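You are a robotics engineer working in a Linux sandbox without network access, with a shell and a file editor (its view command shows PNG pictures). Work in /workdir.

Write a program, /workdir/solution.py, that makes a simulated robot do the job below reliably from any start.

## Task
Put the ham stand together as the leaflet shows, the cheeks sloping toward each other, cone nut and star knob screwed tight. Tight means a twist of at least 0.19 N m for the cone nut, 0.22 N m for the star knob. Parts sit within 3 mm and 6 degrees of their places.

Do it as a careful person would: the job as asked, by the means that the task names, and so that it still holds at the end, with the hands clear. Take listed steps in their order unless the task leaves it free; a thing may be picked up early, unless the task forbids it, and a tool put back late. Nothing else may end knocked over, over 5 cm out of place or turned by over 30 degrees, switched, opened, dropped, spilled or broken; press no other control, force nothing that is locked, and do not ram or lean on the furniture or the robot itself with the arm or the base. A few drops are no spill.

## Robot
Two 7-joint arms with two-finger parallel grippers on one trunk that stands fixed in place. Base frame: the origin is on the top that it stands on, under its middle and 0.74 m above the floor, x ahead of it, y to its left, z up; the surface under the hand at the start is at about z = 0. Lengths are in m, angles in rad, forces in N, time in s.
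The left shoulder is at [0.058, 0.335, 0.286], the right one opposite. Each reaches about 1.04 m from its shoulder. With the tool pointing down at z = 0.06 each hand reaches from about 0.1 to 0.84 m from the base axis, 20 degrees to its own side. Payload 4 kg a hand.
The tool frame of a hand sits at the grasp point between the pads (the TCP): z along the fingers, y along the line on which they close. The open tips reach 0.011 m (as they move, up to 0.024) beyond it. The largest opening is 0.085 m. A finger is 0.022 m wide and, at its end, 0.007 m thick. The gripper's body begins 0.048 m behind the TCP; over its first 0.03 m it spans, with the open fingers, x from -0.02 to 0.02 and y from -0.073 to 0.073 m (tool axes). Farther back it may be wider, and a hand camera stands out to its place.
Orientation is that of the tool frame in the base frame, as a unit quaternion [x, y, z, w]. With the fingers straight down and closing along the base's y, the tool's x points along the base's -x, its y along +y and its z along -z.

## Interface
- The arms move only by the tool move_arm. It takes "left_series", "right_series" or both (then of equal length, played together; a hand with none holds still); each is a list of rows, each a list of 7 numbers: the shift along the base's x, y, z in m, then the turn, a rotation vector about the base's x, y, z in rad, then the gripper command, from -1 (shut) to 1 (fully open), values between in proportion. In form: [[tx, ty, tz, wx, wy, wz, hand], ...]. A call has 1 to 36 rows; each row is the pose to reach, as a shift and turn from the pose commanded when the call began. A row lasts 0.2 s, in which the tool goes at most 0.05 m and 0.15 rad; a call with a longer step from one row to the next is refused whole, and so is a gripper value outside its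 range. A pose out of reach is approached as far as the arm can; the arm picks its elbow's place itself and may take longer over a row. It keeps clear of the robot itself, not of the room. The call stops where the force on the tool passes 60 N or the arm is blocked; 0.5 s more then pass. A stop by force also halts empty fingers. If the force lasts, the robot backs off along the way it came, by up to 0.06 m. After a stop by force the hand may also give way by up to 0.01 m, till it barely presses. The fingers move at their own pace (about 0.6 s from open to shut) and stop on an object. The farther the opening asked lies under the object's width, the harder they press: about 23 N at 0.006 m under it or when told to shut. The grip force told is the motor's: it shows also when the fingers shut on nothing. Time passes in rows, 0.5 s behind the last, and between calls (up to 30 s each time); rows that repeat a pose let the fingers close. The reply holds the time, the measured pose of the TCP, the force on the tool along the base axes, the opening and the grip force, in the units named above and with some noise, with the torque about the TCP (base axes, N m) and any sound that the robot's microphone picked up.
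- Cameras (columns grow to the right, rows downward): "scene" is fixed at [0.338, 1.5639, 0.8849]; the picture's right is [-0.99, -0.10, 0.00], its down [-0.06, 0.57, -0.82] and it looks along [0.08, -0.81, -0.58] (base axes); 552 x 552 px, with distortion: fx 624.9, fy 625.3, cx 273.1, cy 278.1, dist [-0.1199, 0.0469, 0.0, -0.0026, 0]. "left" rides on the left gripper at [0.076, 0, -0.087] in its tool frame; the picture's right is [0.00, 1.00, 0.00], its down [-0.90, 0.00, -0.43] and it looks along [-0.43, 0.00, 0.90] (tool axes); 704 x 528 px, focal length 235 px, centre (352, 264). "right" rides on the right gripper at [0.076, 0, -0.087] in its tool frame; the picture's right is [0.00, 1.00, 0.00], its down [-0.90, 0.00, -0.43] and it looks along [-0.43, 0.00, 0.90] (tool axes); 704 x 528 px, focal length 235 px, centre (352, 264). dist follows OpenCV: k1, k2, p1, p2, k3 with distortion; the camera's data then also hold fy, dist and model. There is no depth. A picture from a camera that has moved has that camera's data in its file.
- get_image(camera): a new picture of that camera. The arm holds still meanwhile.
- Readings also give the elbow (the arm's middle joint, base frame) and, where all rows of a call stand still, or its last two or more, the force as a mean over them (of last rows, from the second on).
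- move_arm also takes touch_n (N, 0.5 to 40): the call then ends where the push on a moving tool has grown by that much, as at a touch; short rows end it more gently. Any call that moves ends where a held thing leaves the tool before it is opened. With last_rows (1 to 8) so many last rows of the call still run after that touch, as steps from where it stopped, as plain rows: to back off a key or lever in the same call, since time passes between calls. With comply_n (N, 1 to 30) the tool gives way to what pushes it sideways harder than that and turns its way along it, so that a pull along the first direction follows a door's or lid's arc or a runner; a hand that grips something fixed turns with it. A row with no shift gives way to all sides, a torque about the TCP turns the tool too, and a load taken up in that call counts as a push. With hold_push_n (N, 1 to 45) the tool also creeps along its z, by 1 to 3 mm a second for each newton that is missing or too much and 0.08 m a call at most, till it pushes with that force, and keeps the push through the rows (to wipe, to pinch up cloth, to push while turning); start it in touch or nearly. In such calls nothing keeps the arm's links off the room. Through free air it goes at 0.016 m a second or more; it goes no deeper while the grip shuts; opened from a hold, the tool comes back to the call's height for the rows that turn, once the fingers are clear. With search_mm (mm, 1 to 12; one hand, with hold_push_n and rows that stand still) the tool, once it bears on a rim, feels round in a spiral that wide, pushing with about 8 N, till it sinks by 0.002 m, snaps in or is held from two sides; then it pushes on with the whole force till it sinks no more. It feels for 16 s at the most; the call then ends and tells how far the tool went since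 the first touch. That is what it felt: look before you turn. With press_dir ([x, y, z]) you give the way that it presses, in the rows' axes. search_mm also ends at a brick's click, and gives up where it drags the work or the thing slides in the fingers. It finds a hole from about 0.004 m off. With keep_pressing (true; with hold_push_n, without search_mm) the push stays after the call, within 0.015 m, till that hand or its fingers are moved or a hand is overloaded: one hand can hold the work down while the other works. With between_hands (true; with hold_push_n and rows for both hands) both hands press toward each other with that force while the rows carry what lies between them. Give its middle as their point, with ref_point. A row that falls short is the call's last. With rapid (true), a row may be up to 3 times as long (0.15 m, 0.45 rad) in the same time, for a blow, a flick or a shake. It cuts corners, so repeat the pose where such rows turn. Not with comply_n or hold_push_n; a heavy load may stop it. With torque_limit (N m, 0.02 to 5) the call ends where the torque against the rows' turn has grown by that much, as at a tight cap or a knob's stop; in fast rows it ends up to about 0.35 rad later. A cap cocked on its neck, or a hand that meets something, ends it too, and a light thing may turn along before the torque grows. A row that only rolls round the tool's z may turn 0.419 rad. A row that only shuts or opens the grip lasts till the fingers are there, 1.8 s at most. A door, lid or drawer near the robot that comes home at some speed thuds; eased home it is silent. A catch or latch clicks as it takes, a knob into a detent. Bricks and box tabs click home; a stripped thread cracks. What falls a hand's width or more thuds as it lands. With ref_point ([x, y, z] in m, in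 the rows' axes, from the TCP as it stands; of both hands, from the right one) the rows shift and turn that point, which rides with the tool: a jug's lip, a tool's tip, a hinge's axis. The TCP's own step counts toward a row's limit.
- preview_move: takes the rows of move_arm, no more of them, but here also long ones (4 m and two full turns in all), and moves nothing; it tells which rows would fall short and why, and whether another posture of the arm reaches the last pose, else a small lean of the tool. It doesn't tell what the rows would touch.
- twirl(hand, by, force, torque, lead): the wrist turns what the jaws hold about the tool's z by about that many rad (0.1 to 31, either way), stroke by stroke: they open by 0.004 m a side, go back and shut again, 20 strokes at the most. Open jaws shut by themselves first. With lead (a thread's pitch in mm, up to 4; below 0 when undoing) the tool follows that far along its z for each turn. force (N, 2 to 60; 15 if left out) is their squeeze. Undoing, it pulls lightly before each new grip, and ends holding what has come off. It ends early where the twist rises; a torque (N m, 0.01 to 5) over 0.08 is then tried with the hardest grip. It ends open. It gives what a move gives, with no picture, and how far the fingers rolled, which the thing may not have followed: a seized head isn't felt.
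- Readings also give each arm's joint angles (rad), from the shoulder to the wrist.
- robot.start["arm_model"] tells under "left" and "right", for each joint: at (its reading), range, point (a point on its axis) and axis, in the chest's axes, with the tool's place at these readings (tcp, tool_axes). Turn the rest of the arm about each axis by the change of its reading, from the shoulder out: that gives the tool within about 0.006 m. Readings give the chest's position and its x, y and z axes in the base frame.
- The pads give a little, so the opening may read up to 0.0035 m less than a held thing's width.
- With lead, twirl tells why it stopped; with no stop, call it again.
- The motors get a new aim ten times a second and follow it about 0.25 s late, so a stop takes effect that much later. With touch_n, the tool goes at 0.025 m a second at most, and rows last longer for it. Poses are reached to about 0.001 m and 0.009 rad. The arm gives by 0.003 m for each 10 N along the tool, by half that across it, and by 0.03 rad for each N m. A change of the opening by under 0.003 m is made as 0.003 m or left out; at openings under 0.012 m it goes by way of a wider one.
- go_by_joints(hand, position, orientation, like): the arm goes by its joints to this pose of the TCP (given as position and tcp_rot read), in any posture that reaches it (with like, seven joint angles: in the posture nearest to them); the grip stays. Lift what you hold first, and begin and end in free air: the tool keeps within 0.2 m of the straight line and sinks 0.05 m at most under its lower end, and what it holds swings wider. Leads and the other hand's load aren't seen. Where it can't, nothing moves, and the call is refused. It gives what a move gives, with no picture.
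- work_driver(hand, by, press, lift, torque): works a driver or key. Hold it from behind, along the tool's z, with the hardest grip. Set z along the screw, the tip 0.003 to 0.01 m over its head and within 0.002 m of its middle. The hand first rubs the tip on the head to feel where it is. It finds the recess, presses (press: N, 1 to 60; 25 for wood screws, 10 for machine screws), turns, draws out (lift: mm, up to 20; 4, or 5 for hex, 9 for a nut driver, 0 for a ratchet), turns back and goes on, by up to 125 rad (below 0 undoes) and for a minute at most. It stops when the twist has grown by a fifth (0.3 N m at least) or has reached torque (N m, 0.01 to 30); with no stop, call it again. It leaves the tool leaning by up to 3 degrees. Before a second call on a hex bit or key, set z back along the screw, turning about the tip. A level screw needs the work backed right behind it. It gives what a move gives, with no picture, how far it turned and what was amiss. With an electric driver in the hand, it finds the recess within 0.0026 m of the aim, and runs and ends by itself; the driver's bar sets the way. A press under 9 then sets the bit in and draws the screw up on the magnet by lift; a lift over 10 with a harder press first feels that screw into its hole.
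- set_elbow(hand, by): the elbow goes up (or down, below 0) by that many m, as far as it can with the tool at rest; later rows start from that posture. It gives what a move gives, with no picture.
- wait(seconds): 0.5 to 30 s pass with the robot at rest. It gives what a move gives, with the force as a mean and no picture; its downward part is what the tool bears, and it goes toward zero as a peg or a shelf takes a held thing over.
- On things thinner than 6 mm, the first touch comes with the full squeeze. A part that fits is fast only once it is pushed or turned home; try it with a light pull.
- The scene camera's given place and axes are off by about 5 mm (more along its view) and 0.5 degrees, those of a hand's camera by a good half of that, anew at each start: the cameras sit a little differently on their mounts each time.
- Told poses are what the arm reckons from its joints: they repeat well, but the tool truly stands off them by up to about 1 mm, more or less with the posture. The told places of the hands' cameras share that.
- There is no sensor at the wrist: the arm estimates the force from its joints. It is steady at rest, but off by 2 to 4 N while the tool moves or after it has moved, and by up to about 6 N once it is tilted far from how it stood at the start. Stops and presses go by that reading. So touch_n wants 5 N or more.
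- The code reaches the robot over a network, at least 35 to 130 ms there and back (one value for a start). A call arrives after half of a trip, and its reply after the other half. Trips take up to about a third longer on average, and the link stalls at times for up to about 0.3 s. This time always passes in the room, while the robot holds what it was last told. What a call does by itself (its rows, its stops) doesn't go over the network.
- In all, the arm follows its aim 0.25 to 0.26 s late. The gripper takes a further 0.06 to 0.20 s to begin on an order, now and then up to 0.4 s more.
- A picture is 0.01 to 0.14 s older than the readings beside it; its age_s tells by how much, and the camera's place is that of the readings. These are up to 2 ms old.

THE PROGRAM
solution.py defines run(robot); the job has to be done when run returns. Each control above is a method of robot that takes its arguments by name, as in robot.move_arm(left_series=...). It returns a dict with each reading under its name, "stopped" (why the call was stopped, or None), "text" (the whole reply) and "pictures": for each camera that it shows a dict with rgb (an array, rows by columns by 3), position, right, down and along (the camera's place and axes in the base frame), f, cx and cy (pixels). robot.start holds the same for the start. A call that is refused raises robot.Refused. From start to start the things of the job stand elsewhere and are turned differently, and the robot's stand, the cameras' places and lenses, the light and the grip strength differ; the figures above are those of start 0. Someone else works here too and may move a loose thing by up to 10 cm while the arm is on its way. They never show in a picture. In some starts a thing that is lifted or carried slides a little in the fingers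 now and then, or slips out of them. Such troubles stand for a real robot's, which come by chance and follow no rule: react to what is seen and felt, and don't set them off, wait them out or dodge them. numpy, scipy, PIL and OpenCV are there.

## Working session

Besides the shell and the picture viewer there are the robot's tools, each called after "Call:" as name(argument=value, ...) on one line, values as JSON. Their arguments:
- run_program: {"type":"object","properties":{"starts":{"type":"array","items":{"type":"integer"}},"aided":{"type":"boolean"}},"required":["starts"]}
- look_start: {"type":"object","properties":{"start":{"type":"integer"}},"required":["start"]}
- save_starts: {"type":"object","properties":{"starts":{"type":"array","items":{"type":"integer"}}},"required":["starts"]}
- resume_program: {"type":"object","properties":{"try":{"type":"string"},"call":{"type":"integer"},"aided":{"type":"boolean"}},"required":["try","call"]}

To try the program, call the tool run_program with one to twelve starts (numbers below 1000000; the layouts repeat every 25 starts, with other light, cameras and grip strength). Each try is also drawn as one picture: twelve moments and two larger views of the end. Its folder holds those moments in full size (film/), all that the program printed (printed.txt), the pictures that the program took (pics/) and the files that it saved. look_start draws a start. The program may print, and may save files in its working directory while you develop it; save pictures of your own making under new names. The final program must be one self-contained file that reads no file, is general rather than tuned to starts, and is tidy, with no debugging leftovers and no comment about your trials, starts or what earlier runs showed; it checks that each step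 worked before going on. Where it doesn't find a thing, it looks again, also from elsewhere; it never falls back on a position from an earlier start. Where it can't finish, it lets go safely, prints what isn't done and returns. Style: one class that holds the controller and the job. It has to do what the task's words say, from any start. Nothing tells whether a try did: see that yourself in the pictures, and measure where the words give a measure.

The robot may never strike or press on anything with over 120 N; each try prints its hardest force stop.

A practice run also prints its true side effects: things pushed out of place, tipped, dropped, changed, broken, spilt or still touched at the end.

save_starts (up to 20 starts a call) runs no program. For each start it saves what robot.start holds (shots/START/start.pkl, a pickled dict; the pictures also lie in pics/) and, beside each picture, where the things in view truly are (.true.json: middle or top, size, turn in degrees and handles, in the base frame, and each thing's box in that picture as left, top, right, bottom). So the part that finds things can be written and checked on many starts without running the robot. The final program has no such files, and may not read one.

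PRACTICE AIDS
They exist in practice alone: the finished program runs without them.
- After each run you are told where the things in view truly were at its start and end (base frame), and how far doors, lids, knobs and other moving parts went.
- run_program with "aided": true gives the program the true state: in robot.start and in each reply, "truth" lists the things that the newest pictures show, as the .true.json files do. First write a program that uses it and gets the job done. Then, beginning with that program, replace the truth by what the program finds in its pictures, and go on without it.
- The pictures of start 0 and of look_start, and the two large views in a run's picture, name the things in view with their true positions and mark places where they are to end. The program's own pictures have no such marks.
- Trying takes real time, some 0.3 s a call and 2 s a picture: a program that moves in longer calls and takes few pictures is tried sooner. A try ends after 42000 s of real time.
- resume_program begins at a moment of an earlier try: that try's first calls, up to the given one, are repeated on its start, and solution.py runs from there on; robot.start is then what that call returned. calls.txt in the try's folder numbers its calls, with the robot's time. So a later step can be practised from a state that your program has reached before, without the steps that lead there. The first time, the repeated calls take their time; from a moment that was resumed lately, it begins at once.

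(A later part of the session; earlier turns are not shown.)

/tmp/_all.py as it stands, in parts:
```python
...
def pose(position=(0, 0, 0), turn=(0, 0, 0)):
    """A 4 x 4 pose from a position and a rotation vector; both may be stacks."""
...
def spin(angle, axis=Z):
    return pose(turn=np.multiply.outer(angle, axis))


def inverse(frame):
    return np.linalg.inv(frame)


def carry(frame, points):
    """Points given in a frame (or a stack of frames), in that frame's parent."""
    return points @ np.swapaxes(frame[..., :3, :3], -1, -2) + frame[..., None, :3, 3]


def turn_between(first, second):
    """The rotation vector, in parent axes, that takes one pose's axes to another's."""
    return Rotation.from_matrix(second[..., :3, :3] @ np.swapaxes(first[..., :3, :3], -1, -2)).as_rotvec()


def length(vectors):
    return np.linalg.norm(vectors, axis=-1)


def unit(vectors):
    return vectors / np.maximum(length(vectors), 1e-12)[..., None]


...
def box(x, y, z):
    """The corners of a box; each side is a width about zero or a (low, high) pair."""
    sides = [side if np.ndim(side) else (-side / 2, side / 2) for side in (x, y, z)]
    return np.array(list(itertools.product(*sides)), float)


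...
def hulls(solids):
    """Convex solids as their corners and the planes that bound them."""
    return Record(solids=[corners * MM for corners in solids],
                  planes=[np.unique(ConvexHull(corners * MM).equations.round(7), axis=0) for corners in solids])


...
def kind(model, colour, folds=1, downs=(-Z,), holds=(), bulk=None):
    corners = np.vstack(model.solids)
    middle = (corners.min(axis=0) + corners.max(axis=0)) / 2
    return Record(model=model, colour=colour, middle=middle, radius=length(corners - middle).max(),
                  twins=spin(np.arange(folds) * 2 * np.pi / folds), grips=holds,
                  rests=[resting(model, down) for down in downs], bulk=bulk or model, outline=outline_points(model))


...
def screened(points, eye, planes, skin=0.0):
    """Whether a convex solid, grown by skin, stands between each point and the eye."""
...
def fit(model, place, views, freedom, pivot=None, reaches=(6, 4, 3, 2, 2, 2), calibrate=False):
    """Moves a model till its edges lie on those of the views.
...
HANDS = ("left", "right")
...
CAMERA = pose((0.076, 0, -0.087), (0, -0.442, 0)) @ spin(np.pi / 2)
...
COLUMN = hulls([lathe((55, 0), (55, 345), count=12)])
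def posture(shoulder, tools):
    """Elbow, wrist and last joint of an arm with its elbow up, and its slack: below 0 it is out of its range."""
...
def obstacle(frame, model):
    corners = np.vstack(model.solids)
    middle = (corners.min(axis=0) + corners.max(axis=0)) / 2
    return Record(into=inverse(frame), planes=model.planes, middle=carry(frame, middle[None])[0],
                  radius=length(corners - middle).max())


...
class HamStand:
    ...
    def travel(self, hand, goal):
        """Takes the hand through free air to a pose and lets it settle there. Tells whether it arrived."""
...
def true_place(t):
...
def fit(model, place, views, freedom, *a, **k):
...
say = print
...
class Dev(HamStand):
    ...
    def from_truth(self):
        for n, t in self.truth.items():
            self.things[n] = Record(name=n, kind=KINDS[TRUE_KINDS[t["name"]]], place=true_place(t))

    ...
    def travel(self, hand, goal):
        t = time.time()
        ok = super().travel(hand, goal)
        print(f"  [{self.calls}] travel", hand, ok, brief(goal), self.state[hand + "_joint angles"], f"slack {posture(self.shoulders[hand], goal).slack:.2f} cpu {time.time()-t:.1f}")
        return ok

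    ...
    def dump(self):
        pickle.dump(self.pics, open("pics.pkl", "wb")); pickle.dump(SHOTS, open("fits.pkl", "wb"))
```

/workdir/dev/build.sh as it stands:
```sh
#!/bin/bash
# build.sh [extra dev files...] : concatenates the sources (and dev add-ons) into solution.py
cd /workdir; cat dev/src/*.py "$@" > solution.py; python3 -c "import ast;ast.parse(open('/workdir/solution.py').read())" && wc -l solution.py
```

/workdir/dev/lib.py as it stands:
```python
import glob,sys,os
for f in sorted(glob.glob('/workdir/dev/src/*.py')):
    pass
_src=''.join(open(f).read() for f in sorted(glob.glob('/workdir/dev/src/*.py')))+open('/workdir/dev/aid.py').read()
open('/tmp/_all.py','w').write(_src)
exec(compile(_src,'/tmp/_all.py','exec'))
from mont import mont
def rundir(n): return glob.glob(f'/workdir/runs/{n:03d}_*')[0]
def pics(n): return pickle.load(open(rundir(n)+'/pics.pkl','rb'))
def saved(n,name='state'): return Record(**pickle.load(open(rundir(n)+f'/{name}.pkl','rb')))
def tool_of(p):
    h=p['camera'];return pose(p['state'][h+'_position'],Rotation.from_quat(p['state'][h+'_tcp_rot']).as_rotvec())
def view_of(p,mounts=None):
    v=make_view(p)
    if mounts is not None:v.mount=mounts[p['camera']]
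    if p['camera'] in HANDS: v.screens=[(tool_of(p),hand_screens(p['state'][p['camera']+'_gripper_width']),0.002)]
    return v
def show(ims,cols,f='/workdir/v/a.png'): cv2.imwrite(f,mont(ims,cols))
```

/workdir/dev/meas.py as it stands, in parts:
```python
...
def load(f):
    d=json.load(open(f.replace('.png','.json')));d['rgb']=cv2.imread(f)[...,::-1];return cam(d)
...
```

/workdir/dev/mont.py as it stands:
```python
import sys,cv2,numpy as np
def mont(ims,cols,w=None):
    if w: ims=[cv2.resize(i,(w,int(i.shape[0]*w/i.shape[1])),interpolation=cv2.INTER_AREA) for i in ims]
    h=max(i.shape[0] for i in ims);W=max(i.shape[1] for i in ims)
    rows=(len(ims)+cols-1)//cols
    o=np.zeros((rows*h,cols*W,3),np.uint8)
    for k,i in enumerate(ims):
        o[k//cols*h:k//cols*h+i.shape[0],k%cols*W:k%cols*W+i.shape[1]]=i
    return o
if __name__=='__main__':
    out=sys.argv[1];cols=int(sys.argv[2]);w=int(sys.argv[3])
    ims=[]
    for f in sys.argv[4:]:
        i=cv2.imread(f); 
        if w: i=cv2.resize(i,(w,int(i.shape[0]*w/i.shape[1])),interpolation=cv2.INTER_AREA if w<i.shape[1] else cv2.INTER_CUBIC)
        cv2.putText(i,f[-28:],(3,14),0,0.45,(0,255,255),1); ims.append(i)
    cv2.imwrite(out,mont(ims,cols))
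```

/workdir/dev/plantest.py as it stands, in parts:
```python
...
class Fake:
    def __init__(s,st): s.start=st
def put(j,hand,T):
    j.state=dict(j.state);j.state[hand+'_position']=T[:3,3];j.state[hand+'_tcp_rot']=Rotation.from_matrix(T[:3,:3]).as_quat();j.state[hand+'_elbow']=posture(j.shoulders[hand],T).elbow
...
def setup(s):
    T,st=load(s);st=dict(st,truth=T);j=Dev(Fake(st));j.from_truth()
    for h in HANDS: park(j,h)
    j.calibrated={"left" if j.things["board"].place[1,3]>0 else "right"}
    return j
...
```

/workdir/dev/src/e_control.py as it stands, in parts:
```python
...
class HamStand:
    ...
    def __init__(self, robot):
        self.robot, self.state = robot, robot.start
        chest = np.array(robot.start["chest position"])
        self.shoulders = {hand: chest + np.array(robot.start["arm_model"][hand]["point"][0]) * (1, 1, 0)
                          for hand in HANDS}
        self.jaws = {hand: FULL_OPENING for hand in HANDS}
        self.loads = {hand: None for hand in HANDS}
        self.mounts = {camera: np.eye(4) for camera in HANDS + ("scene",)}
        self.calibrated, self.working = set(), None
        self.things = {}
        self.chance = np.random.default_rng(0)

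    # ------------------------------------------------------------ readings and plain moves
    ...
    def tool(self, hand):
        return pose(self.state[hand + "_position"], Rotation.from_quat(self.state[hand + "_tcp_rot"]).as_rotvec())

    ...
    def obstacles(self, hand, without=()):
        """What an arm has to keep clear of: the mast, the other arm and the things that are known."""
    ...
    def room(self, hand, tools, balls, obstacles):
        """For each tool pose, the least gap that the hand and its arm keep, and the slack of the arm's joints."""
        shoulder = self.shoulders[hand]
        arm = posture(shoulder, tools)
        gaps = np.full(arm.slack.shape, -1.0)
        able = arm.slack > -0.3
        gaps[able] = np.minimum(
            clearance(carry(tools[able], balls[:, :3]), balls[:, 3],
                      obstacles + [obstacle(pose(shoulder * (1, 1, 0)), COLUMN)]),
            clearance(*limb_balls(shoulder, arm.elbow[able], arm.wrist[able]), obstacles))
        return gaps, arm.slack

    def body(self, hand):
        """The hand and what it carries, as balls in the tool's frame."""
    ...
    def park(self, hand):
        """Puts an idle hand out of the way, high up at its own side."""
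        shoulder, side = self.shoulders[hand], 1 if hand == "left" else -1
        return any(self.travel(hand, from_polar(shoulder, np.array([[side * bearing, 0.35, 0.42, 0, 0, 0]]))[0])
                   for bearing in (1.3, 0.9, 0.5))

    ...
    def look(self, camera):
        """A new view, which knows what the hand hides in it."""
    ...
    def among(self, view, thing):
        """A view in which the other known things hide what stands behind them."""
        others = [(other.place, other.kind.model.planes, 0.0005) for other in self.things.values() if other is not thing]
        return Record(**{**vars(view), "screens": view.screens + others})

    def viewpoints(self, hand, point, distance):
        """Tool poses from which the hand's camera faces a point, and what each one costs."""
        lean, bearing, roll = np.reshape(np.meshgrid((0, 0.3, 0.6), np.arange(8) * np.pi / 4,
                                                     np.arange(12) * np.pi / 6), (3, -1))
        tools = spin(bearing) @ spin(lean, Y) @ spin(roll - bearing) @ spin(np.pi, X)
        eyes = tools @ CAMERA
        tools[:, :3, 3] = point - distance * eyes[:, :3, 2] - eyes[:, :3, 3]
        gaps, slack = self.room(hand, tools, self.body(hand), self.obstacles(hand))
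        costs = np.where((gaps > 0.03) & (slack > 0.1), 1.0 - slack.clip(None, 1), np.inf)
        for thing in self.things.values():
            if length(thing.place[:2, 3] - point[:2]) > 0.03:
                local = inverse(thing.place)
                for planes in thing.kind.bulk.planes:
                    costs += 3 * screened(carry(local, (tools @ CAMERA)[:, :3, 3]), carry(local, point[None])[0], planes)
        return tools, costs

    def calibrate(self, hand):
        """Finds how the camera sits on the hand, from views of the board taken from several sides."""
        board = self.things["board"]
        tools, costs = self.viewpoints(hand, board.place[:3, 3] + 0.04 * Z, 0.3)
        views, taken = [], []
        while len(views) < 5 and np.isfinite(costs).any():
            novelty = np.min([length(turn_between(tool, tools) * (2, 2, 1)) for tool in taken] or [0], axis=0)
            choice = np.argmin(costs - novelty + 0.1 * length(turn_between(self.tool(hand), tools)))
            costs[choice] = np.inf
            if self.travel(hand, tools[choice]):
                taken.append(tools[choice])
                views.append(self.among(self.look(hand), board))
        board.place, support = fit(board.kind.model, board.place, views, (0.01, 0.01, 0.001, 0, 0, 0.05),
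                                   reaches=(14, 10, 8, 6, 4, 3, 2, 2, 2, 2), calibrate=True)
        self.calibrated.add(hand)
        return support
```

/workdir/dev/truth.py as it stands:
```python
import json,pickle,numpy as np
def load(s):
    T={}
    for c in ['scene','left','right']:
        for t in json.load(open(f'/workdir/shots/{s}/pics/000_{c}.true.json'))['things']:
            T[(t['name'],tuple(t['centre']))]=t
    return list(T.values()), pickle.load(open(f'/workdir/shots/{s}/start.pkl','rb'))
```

Call:
run_program(starts=[25,27,30,32,34,36,39,40,45,49], aided=true)

```text
start 25: the program ran to its end; ended at 34 s after 22 calls; force stops 0; side effects: none; picture: runs/016_start25/film.png
truly, at the start (base frame, m): ham stand board middle [0.445, 0.381, 0.02], turned -134.0 degrees; stand post middle [0.259, 0.25, 0.1], turned -168.0 degrees; stand arm middle [0.288, 0.487, 0.009], turned 53.0 degrees; hoof rest middle [0.218, 0.082, 0.049], turned -142.0 degrees; side cheek middle [0.774, 0.659, 0.039], turned 82.0 degrees; side cheek middle [0.662, 0.736, 0.039], turned 99.0 degrees; steel dish middle [0.497, 0.684, 0.008], turned 43.0 degrees; cone nut middle [0.744, 0.413, 0.014], turned -173.0 degrees; star knob middle [0.102, 0.049, 0.014], turned 161.0 degrees; parts block middle [0.261, 0.116, 0.013], turned -142.0 degrees; leaflet middle [0.579, 0.158, 0.133], turned -130.0 degrees; cheek holder middle [0.651, 0.58, 0.013], turned -135.0 degrees
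truly, at the end (base frame, m): ham stand board middle [0.445, 0.381, 0.02], turned -134.0 degrees; stand post middle [0.259, 0.25, 0.1], turned -168.0 degrees; stand arm middle [0.288, 0.487, 0.009], turned 53.0 degrees; hoof rest middle [0.218, 0.082, 0.049], turned -142.0 degrees; side cheek middle [0.774, 0.659, 0.039], turned 82.0 degrees; side cheek middle [0.662, 0.736, 0.039], turned 99.0 degrees; steel dish middle [0.497, 0.684, 0.008], turned 43.0 degrees; cone nut middle [0.744, 0.413, 0.014], turned -173.0 degrees; star knob middle [0.102, 0.049, 0.014], turned 161.0 degrees; leaflet middle [0.579, 0.158, 0.133], turned -130.0 degrees

start 27: the program ran to its end; ended at 39 s after 20 calls; force stops 0; side effects: none; picture: runs/016_start27/film.png
truly, at the start (base frame, m): ham stand board middle [0.502, -0.166, 0.02], turned 135.0 degrees; stand post middle [0.205, 0.057, 0.1], turned -97.0 degrees; stand arm middle [0.276, -0.033, 0.009], turned 77.0 degrees; hoof rest middle [0.146, -0.098, 0.049], turned 146.0 degrees; side cheek middle [0.843, -0.503, 0.039], turned 132.0 degrees; side cheek middle [0.426, -0.329, 0.039], turned -81.0 degrees; steel dish middle [0.658, -0.406, 0.008], turned 62.0 degrees; cone nut middle [0.782, -0.544, 0.014], turned 78.0 degrees; star knob middle [0.109, 0.1, 0.014], turned -112.0 degrees; leaflet middle [0.301, -0.53, 0.133], turned 133.0 degrees; parts block middle [0.191, -0.129, 0.013], turned 146.0 degrees; cheek holder middle [0.615, -0.545, 0.013], turned 135.0 degrees
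truly, at the end (base frame, m): ham stand board middle [0.502, -0.166, 0.02], turned 135.0 degrees; stand post middle [0.205, 0.057, 0.1], turned -97.0 degrees; stand arm middle [0.276, -0.033, 0.009], turned 77.0 degrees; hoof rest middle [0.146, -0.098, 0.049], turned 146.0 degrees; side cheek middle [0.843, -0.503, 0.039], turned 132.0 degrees; side cheek middle [0.426, -0.329, 0.039], turned -81.0 degrees; steel dish middle [0.658, -0.406, 0.008], turned 62.0 degrees; cone nut middle [0.782, -0.544, 0.014], turned 78.0 degrees; star knob middle [0.109, 0.1, 0.014], turned -112.0 degrees; leaflet middle [0.301, -0.53, 0.133], turned 133.0 degrees; cheek holder middle [0.615, -0.545, 0.013], turned 135.0 degrees

start 30: the program ran to its end; ended at 37 s after 18 calls; force stops 0; side effects: none; picture: runs/016_start30/film.png
truly, at the start (base frame, m): ham stand board middle [0.635, -0.245, 0.02], turned 141.0 degrees; stand post middle [0.464, 0.033, 0.1], turned -43.0 degrees; stand arm middle [0.461, -0.373, 0.009], turned 83.0 degrees; hoof rest middle [0.193, -0.113, 0.049], turned 124.0 degrees; side cheek middle [0.573, -0.43, 0.039], turned -130.0 degrees; side cheek middle [0.672, -0.642, 0.039], turned 130.0 degrees; steel dish middle [0.892, -0.433, 0.008], turned -133.0 degrees; cone nut middle [0.637, -0.545, 0.014], turned 62.0 degrees; star knob middle [0.391, -0.29, 0.014], turned 38.0 degrees; leaflet middle [0.344, -0.508, 0.133], turned 135.0 degrees; parts block middle [0.224, -0.158, 0.013], turned 124.0 degrees
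truly, at the end (base frame, m): ham stand board middle [0.635, -0.245, 0.02], turned 141.0 degrees; stand post middle [0.464, 0.033, 0.1], turned -43.0 degrees; stand arm middle [0.461, -0.373, 0.009], turned 83.0 degrees; hoof rest middle [0.193, -0.113, 0.049], turned 124.0 degrees; side cheek middle [0.573, -0.43, 0.039], turned -130.0 degrees; side cheek middle [0.672, -0.642, 0.039], turned 130.0 degrees; steel dish middle [0.892, -0.433, 0.008], turned -133.0 degrees; cone nut middle [0.637, -0.545, 0.014], turned 62.0 degrees; star knob middle [0.391, -0.29, 0.014], turned 38.0 degrees; leaflet middle [0.344, -0.508, 0.133], turned 135.0 degrees; cheek holder middle [0.756, -0.545, 0.013], turned 135.0 degrees

start 32: the program ran to its end; ended at 41 s after 23 calls; force stops 0; side effects: none; picture: runs/016_start32/film.png
truly, at the start (base frame, m): ham stand board middle [0.551, -0.23, 0.02], turned -134.0 degrees; stand post middle [0.197, -0.019, 0.1], turned -40.0 degrees; stand arm middle [0.417, 0.021, 0.009], turned -117.0 degrees; hoof rest middle [0.216, -0.109, 0.049], turned 137.0 degrees; side cheek middle [0.858, -0.447, 0.039], turned -84.0 degrees; side cheek middle [0.68, -0.375, 0.039], turned 134.0 degrees; steel dish middle [0.775, -0.33, 0.008], turned -67.0 degrees; cone nut middle [0.968, -0.461, 0.014], turned -52.0 degrees; star knob middle [0.535, -0.052, 0.014], turned -112.0 degrees; leaflet middle [0.408, -0.535, 0.133], turned 137.0 degrees; parts block middle [0.256, -0.146, 0.013], turned 137.0 degrees; cheek holder middle [0.756, -0.545, 0.013], turned 135.0 degrees
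truly, at the end (base frame, m): ham stand board middle [0.551, -0.23, 0.02], turned -134.0 degrees; stand post middle [0.197, -0.019, 0.1], turned -40.0 degrees; stand arm middle [0.417, 0.021, 0.009], turned -117.0 degrees; hoof rest middle [0.216, -0.109, 0.049], turned 137.0 degrees; side cheek middle [0.858, -0.447, 0.039], turned -84.0 degrees; side cheek middle [0.68, -0.375, 0.039], turned 134.0 degrees; steel dish middle [0.775, -0.33, 0.008], turned -67.0 degrees; cone nut middle [0.968, -0.461, 0.014], turned -52.0 degrees; star knob middle [0.535, -0.052, 0.014], turned -112.0 degrees; leaflet middle [0.408, -0.535, 0.133], turned 137.0 degrees

start 34: the program ran to its end; ended at 40 s after 20 calls; force stops 0; side effects: none; picture: runs/016_start34/film.png
truly, at the start (base frame, m): ham stand board middle [0.585, -0.256, 0.02], turned -30.0 degrees; stand post middle [0.37, -0.131, 0.1], turned -135.0 degrees; stand arm middle [0.318, -0.286, 0.009], turned 5.0 degrees; hoof rest middle [0.14, -0.032, 0.049], turned 152.0 degrees; side cheek middle [0.852, -0.549, 0.039], turned 133.0 degrees; side cheek middle [0.552, -0.7, 0.039], turned 102.0 degrees; steel dish middle [0.438, -0.389, 0.008], turned -102.0 degrees; cone nut middle [0.491, -0.484, 0.014], turned 127.0 degrees; star knob middle [0.432, -0.066, 0.014], turned 58.0 degrees; leaflet middle [0.266, -0.565, 0.133], turned 139.0 degrees; cheek holder middle [0.65, -0.58, 0.013], turned 135.0 degrees; parts block middle [0.189, -0.058, 0.013], turned 152.0 degrees
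truly, at the end (base frame, m): ham stand board middle [0.585, -0.256, 0.02], turned -30.0 degrees; stand post middle [0.37, -0.131, 0.1], turned -135.0 degrees; stand arm middle [0.318, -0.286, 0.009], turned 5.0 degrees; hoof rest middle [0.14, -0.032, 0.049], turned 152.0 degrees; side cheek middle [0.852, -0.549, 0.039], turned 133.0 degrees; side cheek middle [0.552, -0.7, 0.039], turned 102.0 degrees; steel dish middle [0.438, -0.389, 0.008], turned -102.0 degrees; cone nut middle [0.491, -0.484, 0.014], turned 127.0 degrees; star knob middle [0.432, -0.066, 0.014], turned 58.0 degrees; leaflet middle [0.266, -0.565, 0.133], turned 139.0 degrees; cheek holder middle [0.65, -0.58, 0.013], turned 135.0 degrees

start 36: the program ran to its end; ended at 31 s after 13 calls; force stops 0; side effects: none; picture: runs/016_start36/film.png
truly, at the start (base frame, m): ham stand board middle [0.745, -0.282, 0.02], turned 135.0 degrees; stand post middle [0.3, -0.219, 0.1], turned 104.0 degrees; stand arm middle [0.546, -0.064, 0.009], turned 178.0 degrees; hoof rest middle [0.306, -0.026, 0.049], turned 116.0 degrees; side cheek middle [0.585, -0.527, 0.039], turned -125.0 degrees; side cheek middle [0.881, -0.52, 0.039], turned 146.0 degrees; steel dish middle [0.811, -0.61, 0.008], turned -136.0 degrees; cone nut middle [0.635, -0.432, 0.014], turned 121.0 degrees; star knob middle [0.22, 0.044, 0.014], turned 35.0 degrees; parts block middle [0.33, -0.075, 0.013], turned 116.0 degrees; leaflet middle [0.348, -0.522, 0.133], turned 135.0 degrees; cheek holder middle [0.721, -0.509, 0.013], turned 135.0 degrees
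truly, at the end (base frame, m): ham stand board middle [0.745, -0.282, 0.02], turned 135.0 degrees; stand post middle [0.3, -0.219, 0.1], turned 104.0 degrees; stand arm middle [0.546, -0.064, 0.009], turned 178.0 degrees; hoof rest middle [0.306, -0.026, 0.049], turned 116.0 degrees; side cheek middle [0.585, -0.527, 0.039], turned -125.0 degrees; side cheek middle [0.881, -0.52, 0.039], turned 146.0 degrees; steel dish middle [0.811, -0.61, 0.008], turned -136.0 degrees; cone nut middle [0.635, -0.432, 0.014], turned 121.0 degrees; star knob middle [0.22, 0.044, 0.014], turned 35.0 degrees; leaflet middle [0.348, -0.522, 0.133], turned 135.0 degrees; parts block middle [0.33, -0.075, 0.013], turned 116.0 degrees

start 39: the program ran to its end; ended at 40 s after 22 calls; force stops 0; side effects: none; picture: runs/016_start39/film.png
truly, at the start (base frame, m): ham stand board middle [0.525, -0.357, 0.02], turned -147.0 degrees; stand post middle [0.371, -0.203, 0.1], turned -65.0 degrees; stand arm middle [0.39, -0.026, 0.009], turned -54.0 degrees; hoof rest middle [0.223, -0.21, 0.049], turned 121.0 degrees; side cheek middle [0.897, -0.485, 0.039], turned -18.0 degrees; side cheek middle [0.869, -0.594, 0.039], turned -172.0 degrees; steel dish middle [0.707, -0.498, 0.008], turned 136.0 degrees; cone nut middle [0.609, -0.744, 0.014], turned 164.0 degrees; star knob middle [0.269, -0.044, 0.014], turned -151.0 degrees; leaflet middle [0.257, -0.549, 0.133], turned 137.0 degrees; parts block middle [0.252, -0.257, 0.013], turned 121.0 degrees; cheek holder middle [0.721, -0.651, 0.013], turned 135.0 degrees
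truly, at the end (base frame, m): ham stand board middle [0.525, -0.357, 0.02], turned -147.0 degrees; stand post middle [0.371, -0.203, 0.1], turned -65.0 degrees; stand arm middle [0.39, -0.026, 0.009], turned -54.0 degrees; hoof rest middle [0.223, -0.21, 0.049], turned 121.0 degrees; side cheek middle [0.897, -0.485, 0.039], turned -18.0 degrees; side cheek middle [0.869, -0.594, 0.039], turned -172.0 degrees; steel dish middle [0.707, -0.498, 0.008], turned 136.0 degrees; cone nut middle [0.609, -0.744, 0.014], turned 164.0 degrees; star knob middle [0.269, -0.044, 0.014], turned -151.0 degrees; leaflet middle [0.257, -0.549, 0.133], turned 137.0 degrees

start 40: the program ran to its end; ended at 32 s after 15 calls; force stops 0; side effects: none; picture: runs/016_start40/film.png
truly, at the start (base frame, m): ham stand board middle [0.553, -0.29, 0.02], turned 137.0 degrees; stand post middle [0.355, -0.299, 0.1], turned 112.0 degrees; stand arm middle [0.253, 0.121, 0.009], turned 132.0 degrees; hoof rest middle [0.186, -0.102, 0.049], turned 127.0 degrees; side cheek middle [0.799, -0.678, 0.039], turned 35.0 degrees; side cheek middle [0.813, -0.516, 0.039], turned -87.0 degrees; steel dish middle [0.511, -0.476, 0.008], turned -127.0 degrees; cone nut middle [0.656, -0.613, 0.014], turned 30.0 degrees; star knob middle [0.558, -0.087, 0.014], turned 149.0 degrees; leaflet middle [0.288, -0.51, 0.133], turned 132.0 degrees; cheek holder middle [0.721, -0.58, 0.013], turned 135.0 degrees; parts block middle [0.22, -0.145, 0.013], turned 127.0 degrees
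truly, at the end (base frame, m): ham stand board middle [0.553, -0.29, 0.02], turned 137.0 degrees; stand post middle [0.355, -0.299, 0.1], turned 112.0 degrees; stand arm middle [0.253, 0.121, 0.009], turned 132.0 degrees; hoof rest middle [0.186, -0.102, 0.049], turned 127.0 degrees; side cheek middle [0.799, -0.678, 0.039], turned 35.0 degrees; side cheek middle [0.813, -0.516, 0.039], turned -87.0 degrees; steel dish middle [0.511, -0.476, 0.008], turned -127.0 degrees; cone nut middle [0.656, -0.613, 0.014], turned 30.0 degrees; star knob middle [0.558, -0.087, 0.014], turned 149.0 degrees; leaflet middle [0.288, -0.51, 0.133], turned 132.0 degrees; parts block middle [0.22, -0.145, 0.013], turned 127.0 degrees

start 45: the program ran to its end; ended at 38 s after 21 calls; force stops 0; side effects: none; picture: runs/016_start45/film.png
truly, at the start (base frame, m): ham stand board middle [0.57, -0.372, 0.02], turned 56.0 degrees; stand post middle [0.346, -0.369, 0.1], turned 3.0 degrees; stand arm middle [0.506, -0.135, 0.009], turned 10.0 degrees; hoof rest middle [0.177, -0.116, 0.049], turned 134.0 degrees; side cheek middle [0.674, -0.486, 0.039], turned 48.0 degrees; side cheek middle [0.589, -0.652, 0.039], turned 51.0 degrees; steel dish middle [0.794, -0.45, 0.008], turned -74.0 degrees; cone nut middle [0.904, -0.483, 0.014], turned -59.0 degrees; star knob middle [0.385, -0.276, 0.014], turned 140.0 degrees; leaflet middle [0.263, -0.543, 0.133], turned 131.0 degrees; parts block middle [0.216, -0.155, 0.013], turned 134.0 degrees; cheek holder middle [0.686, -0.615, 0.013], turned 135.0 degrees
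truly, at the end (base frame, m): ham stand board middle [0.57, -0.372, 0.02], turned 56.0 degrees; stand post middle [0.346, -0.369, 0.1], turned 3.0 degrees; stand arm middle [0.506, -0.135, 0.009], turned 10.0 degrees; hoof rest middle [0.177, -0.116, 0.049], turned 134.0 degrees; side cheek middle [0.674, -0.486, 0.039], turned 48.0 degrees; side cheek middle [0.589, -0.652, 0.039], turned 51.0 degrees; steel dish middle [0.794, -0.45, 0.008], turned -74.0 degrees; cone nut middle [0.904, -0.483, 0.014], turned -59.0 degrees; star knob middle [0.385, -0.276, 0.014], turned 140.0 degrees; leaflet middle [0.263, -0.543, 0.133], turned 131.0 degrees; cheek holder middle [0.686, -0.615, 0.013], turned 135.0 degrees

start 49: the program ran to its end; ended at 47 s after 27 calls; force stops 0; side effects: none; picture: runs/016_start49/film.png
truly, at the start (base frame, m): ham stand board middle [0.317, 0.442, 0.02], turned -133.0 degrees; stand post middle [-0.035, 0.28, 0.1], turned 168.0 degrees; stand arm middle [0.17, 0.5, 0.009], turned -137.0 degrees; hoof rest middle [0.082, 0.189, 0.049], turned -136.0 degrees; side cheek middle [0.338, 0.677, 0.039], turned -104.0 degrees; side cheek middle [0.366, 0.273, 0.039], turned -127.0 degrees; steel dish middle [0.515, 0.692, 0.008], turned -142.0 degrees; cone nut middle [0.455, 0.373, 0.014], turned -131.0 degrees; star knob middle [0.135, 0.076, 0.014], turned 30.0 degrees; leaflet middle [0.484, 0.123, 0.133], turned -133.0 degrees; cheek holder middle [0.58, 0.58, 0.013], turned -135.0 degrees; parts block middle [0.122, 0.227, 0.013], turned -136.0 degrees
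truly, at the end (base frame, m): ham stand board middle [0.317, 0.442, 0.02], turned -133.0 degrees; stand post middle [-0.035, 0.28, 0.1], turned 168.0 degrees; stand arm middle [0.17, 0.5, 0.009], turned -137.0 degrees; hoof rest middle [0.082, 0.189, 0.049], turned -136.0 degrees; side cheek middle [0.338, 0.677, 0.039], turned -104.0 degrees; side cheek middle [0.366, 0.273, 0.039], turned -127.0 degrees; steel dish middle [0.515, 0.692, 0.008], turned -142.0 degrees; cone nut middle [0.455, 0.373, 0.014], turned -131.0 degrees; star knob middle [0.135, 0.076, 0.014], turned 30.0 degrees; leaflet middle [0.484, 0.123, 0.133], turned -133.0 degrees; parts block middle [0.122, 0.227, 0.013], turned -136.0 degrees
```

```bash
cd /workdir; ls runs; grep -c "travel.*False" runs/0[12]*/log.txt | tail -10; cat > /tmp/t.py <<'EOF'
import sys;sys.path.insert(0,'/workdir/dev')
from lib import *
ims=[]
for r in (16,18,23):
    P=pics(r)
    for p in P[3:9]: ims.append(cv2.resize(np.ascontiguousarray(p['rgb'][...,::-1]),None,fx=.47,fy=.47,interpolation=cv2.INTER_AREA))
    ims+=[ims[-1]*0]*(9-len(P[:9]))
show(ims,6)
EOF
rm -f v/a.png; python3 /tmp/t.py
```

```text
003_start24
004_start4
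005_start4
006_start0
007_start0
008_start0
009_start6
010_start6
011_start4
012_start4
013_start4
014_start9
015_start12
016_start25
016_start27
016_start30
016_start32
016_start34
016_start36
016_start39
016_start40
016_start45
016_start49
runs/016_start25/log.txt:1
runs/016_start27/log.txt:3
runs/016_start30/log.txt:4
runs/016_start32/log.txt:3
runs/016_start34/log.txt:3
runs/016_start36/log.txt:5
runs/016_start39/log.txt:3
runs/016_start40/log.txt:6
runs/016_start45/log.txt:3
runs/016_start49/log.txt:1Traceback (most recent call last):
  File "/tmp/t.py", line 5, in <module>
    P=pics(r)
  File "/workdir/dev/lib.py", line 9, in pics
    def pics(n): return pickle.load(open(rundir(n)+'/pics.pkl','rb'))
                                         ~~~~~~^^^
  File "/workdir/dev/lib.py", line 8, in rundir
    def rundir(n): return glob.glob(f'/workdir/runs/{n:03d}_*')[0]
                          ~~~~~~~~~~~~~~~~~~~~~~~~~~~~~~~~~~~~~^^^
IndexError: list index out of range
```

View /workdir/v/a.png

```text
The path /workdir/v/a.png does not exist. Please provide a valid path.
```

```bash
cd /workdir; python3 - <<'EOF'
p='/workdir/dev/src/e_control.py';s=open(p).read()
s=s.replace("        self.things = {}\n","        self.things = {}\n        self.unseen = [obstacle(np.eye(4), hulls([box(3000, 3000, (0, 270))]))]\n")
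s=s.replace("obstacles + [obstacle(pose(shoulder * (1, 1, 0)), COLUMN)]),","obstacles + self.unseen + [obstacle(pose(shoulder * (1, 1, 0)), COLUMN)]),")
i=s.index("    def viewpoints(");j=s.index("    def calibrate(")
s=s[:i]+'''    def viewpoints(self, hand, point, distance):
        """Tool poses from which the hand's camera faces a point, and what each one costs."""
        lean, bearing, roll, farther = np.reshape(np.meshgrid(
            (0, 0.3, 0.6), np.arange(8) * np.pi / 4, np.arange(12) * np.pi / 6, (1, 1.2, 1.5)), (4, -1))
        tools = spin(bearing) @ spin(lean, Y) @ spin(roll - bearing) @ spin(np.pi, X)
        eyes = tools @ CAMERA
        tools[:, :3, 3] = point - distance * farther[:, None] * eyes[:, :3, 2] - eyes[:, :3, 3]
        gaps, slack = self.room(hand, tools, self.body(hand), self.obstacles(hand))
        costs = np.where((gaps > 0.025) & (slack > 0.1), 4 * (farther - 1) + 1 - slack.clip(None, 1), np.inf)
        for thing in self.things.values():
            if length(thing.place[:2, 3] - point[:2]) > 0.03:
                local = inverse(thing.place)
                for planes in thing.kind.bulk.planes:
                    costs += 3 * screened(carry(local, (tools @ CAMERA)[:, :3, 3]), carry(local, point[None])[0], planes)
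        return tools, costs + 0.15 * length(turn_between(self.tool(hand), tools))

    def view_of(self, hand, point, distance, facing=-Z, earlier=()):
        """Takes the camera to face a point, as nearly along a direction as it can, and unlike earlier views."""
        tools, costs = self.viewpoints(hand, point, distance)
        eyes = tools @ CAMERA
        costs -= 3 * eyes[:, :3, 2] @ facing
        if earlier:
            costs -= np.min([length(turn_between(view.told, eyes) * (2, 2, 1)) for view in earlier], axis=0)
        for choice in np.argsort(costs)[:4]:
            if np.isfinite(costs[choice]) and self.travel(hand, tools[choice]):
                break
        return self.look(hand)

'''+s[j:]
i=s.index("        tools, costs = self.viewpoints(hand, board.place");j=s.index("        board.place, support = fit(")
s=s[:i]+'''        views = []
        for _ in range(5):
            views.append(self.among(self.view_of(hand, board.place[:3, 3] + 0.04 * Z, 0.27, np.zeros(3), views), board))
'''+s[j:]
open(p,'w').write(s)
p='/workdir/dev/plantest.py';s=open(p).read()
s=s.replace("j.from_truth()","j.from_truth();j.unseen=[]")
s=s.replace("    def __init__(s,st): s.start=st\n",'''    def __init__(s,st): s.start=st;s.st=dict(st);s.n=0
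    def move_arm(s,**a):
        for h in HANDS:
            if h+'_series' in a:
                R=np.array(a[h+'_series']);r=R[-1];s.n+=len(R)
                D=np.vstack([np.zeros(7),R]);assert len(R)<=36 and length(np.diff(D[:,:3],axis=0)).max()<.05
                T=pose(s.st[h+'_position'],(Rotation.from_rotvec(r[3:6])*Rotation.from_quat(s.st[h+'_tcp_rot'])).as_rotvec());T[:3,3]+=r[:3]
                s.st.update({h+'_position':T[:3,3],h+'_tcp_rot':Rotation.from_matrix(T[:3,:3]).as_quat(),h+'_gripper_width':(r[6]+1)*.0425,
                  h+'_elbow':posture(np.array([.06,.33 if h=='left' else -.33,.286]),T).elbow})
        return dict(s.st,text='',stopped=None)
    def set_elbow(s,**a): return dict(s.st,text='',stopped=None)
    def get_image(s,camera): return dict(text='',stopped=None,pictures=s.start['pictures'])
''')
open(p,'w').write(s)
p='/workdir/dev/lib.py';s=open(p).read()
s=s.replace("def rundir(n): return glob.glob(f'/workdir/runs/{n:03d}_*')[0]","def rundir(n): return glob.glob(f'/workdir/runs/{n:03d}_*' if isinstance(n,int) else f'/workdir/runs/{n[0]:03d}_start{n[1]}')[0]")
open(p,'w').write(s)
EOF
cat > dev/x2.py <<'EOF'


def run(robot):
    j = Dev(robot)
    try:
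        for c, p in robot.start["pictures"].items():
            j.pics.append(dict(p, camera=c, truth=j.state["truth"], call=0, state={k: v for k, v in j.state.items() if k.startswith(("left_", "right_"))}))
        board = true_place(j.truth["board"])
        hand = "left" if board[1, 3] > 0 else "right"
        j.park(HANDS[hand == "left"])
        towards = unit((board[:3, 3] - j.shoulders[hand]) * (1, 1, 0))
        for k in (-2, -1, 0, 1, 2):
            j.view_of(hand, board[:3, 3] + 0.27 * spin(k * 1.2 * (1 if hand == "right" else -1))[:3, :3] @ towards, 0.42)
        j.look("scene")
    finally:
        j.dump()
EOF
cat > /tmp/t.py <<'EOF'
import sys;sys.path.insert(0,'/workdir/dev')
from plantest import *
import lib
os.chdir('/tmp')
exec(open('/workdir/dev/x2.py').read())
for s in (11,15,24):
    T,st=load(s);say(s);run(Fake(dict(st,truth=T)))
EOF
python3 /tmp/t.py
```

```text
11
  [4] travel left True [0.1537 0.6672 0.42  ] z[ 0. -0. -1.] yaw 74.48 [0.778, 0.379, -0.035, 1.48, 0.014, 1.285, 2.327] slack 1.32 cpu 0.0
  [7] travel right True [ 0.4893 -0.4844  0.3858] z[-0.    -0.296 -0.955] yaw -121.15 [-0.269, 0.489, 0.466, 1.44, -0.223, 1.265, -2.386] slack 1.90 cpu 0.0
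  [10] travel right True [ 0.7662 -0.4833  0.3783] z[ 0.399 -0.399 -0.825] yaw -62.99 [-0.269, 0.489, 0.466, 1.44, -0.223, 1.265, -2.386] slack 1.27 cpu 0.0
  [13] travel right True [ 0.8638 -0.384   0.3416] z[ 0.565 -0.    -0.825] yaw -64.52 [-0.269, 0.489, 0.466, 1.44, -0.223, 1.265, -2.386] slack 0.65 cpu 0.0
  [16] travel right True [ 0.7321 -0.0241  0.381 ] z[ 0.565 -0.    -0.825] yaw 0.00 [-0.269, 0.489, 0.466, 1.44, -0.223, 1.265, -2.386] slack 1.22 cpu 0.0
  [19] travel right True [ 0.4407 -0.114   0.381 ] z[ 0.565 -0.    -0.825] yaw 0.00 [-0.269, 0.489, 0.466, 1.44, -0.223, 1.265, -2.386] slack 2.81 cpu 0.0
15
  [4] travel left True [0.1537 0.6672 0.42  ] z[ 0. -0. -1.] yaw 74.48 [0.548, 0.73, -0.168, 0.695, 0.112, 1.724, 2.485] slack 1.32 cpu 0.0
  [6] travel right True [ 0.3297 -0.4764  0.3899] z[-0.209 -0.209 -0.955] yaw -150.67 [-0.319, 0.354, 0.407, 1.478, -0.141, 1.339, -2.405] slack 1.27 cpu 0.0
  [9] travel right True [ 0.6011 -0.5395  0.3858] z[-0.    -0.296 -0.955] yaw -121.15 [-0.319, 0.354, 0.407, 1.478, -0.141, 1.339, -2.405] slack 1.24 cpu 0.0
  [12] travel right True [ 0.7281 -0.2252  0.3783] z[ 0.399 -0.399 -0.825] yaw -62.99 [-0.319, 0.354, 0.407, 1.478, -0.141, 1.339, -2.405] slack 1.12 cpu 0.0
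  [15] travel right True [0.5361 0.0117 0.3783] z[ 0.399 -0.399 -0.825] yaw -62.99 [-0.319, 0.354, 0.407, 1.478, -0.141, 1.339, -2.405] slack 1.06 cpu 0.0
  [18] travel right True [ 0.2458 -0.0814  0.3783] z[ 0.399 -0.399 -0.825] yaw -62.99 [-0.319, 0.354, 0.407, 1.478, -0.141, 1.339, -2.405] slack 1.06 cpu 0.0
24
  [4] travel right True [ 0.1537 -0.6671  0.42  ] z[-0. -0. -1.] yaw -74.48 [0.813, 0.414, -0.023, 1.461, 0.009, 1.269, 2.304] slack 1.32 cpu 0.0
  [6] travel left True [0.0372 0.5297 0.3914] z[-0.296  0.    -0.955] yaw 180.00 [0.035, 0.04, 0.393, 1.679, -0.016, 1.426, -2.782] slack 1.33 cpu 0.0
  [9] travel left True [0.2666 0.7003 0.3899] z[-0.209  0.209 -0.955] yaw 150.67 [0.035, 0.04, 0.393, 1.679, -0.016, 1.426, -2.782] slack 1.83 cpu 0.0
  [12] travel left True [0.4947 0.5564 0.3858] z[ 0.     0.296 -0.955] yaw 121.15 [0.035, 0.04, 0.393, 1.679, -0.016, 1.426, -2.782] slack 2.00 cpu 0.0
  [15] travel left True [0.4374 0.2569 0.3858] z[ 0.     0.296 -0.955] yaw 121.15 [0.035, 0.04, 0.393, 1.679, -0.016, 1.426, -2.782] slack 1.00 cpu 0.0
  [18] travel left True [0.2771 0.2019 0.3858] z[ 0.     0.296 -0.955] yaw 58.85 [0.035, 0.04, 0.393, 1.679, -0.016, 1.426, -2.782] slack 1.10 cpu 0.0
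```

```bash
cd /workdir; rm -rf runs/016_*; dev/build.sh dev/aid.py dev/x2.py
```

```text
1065 solution.py
```

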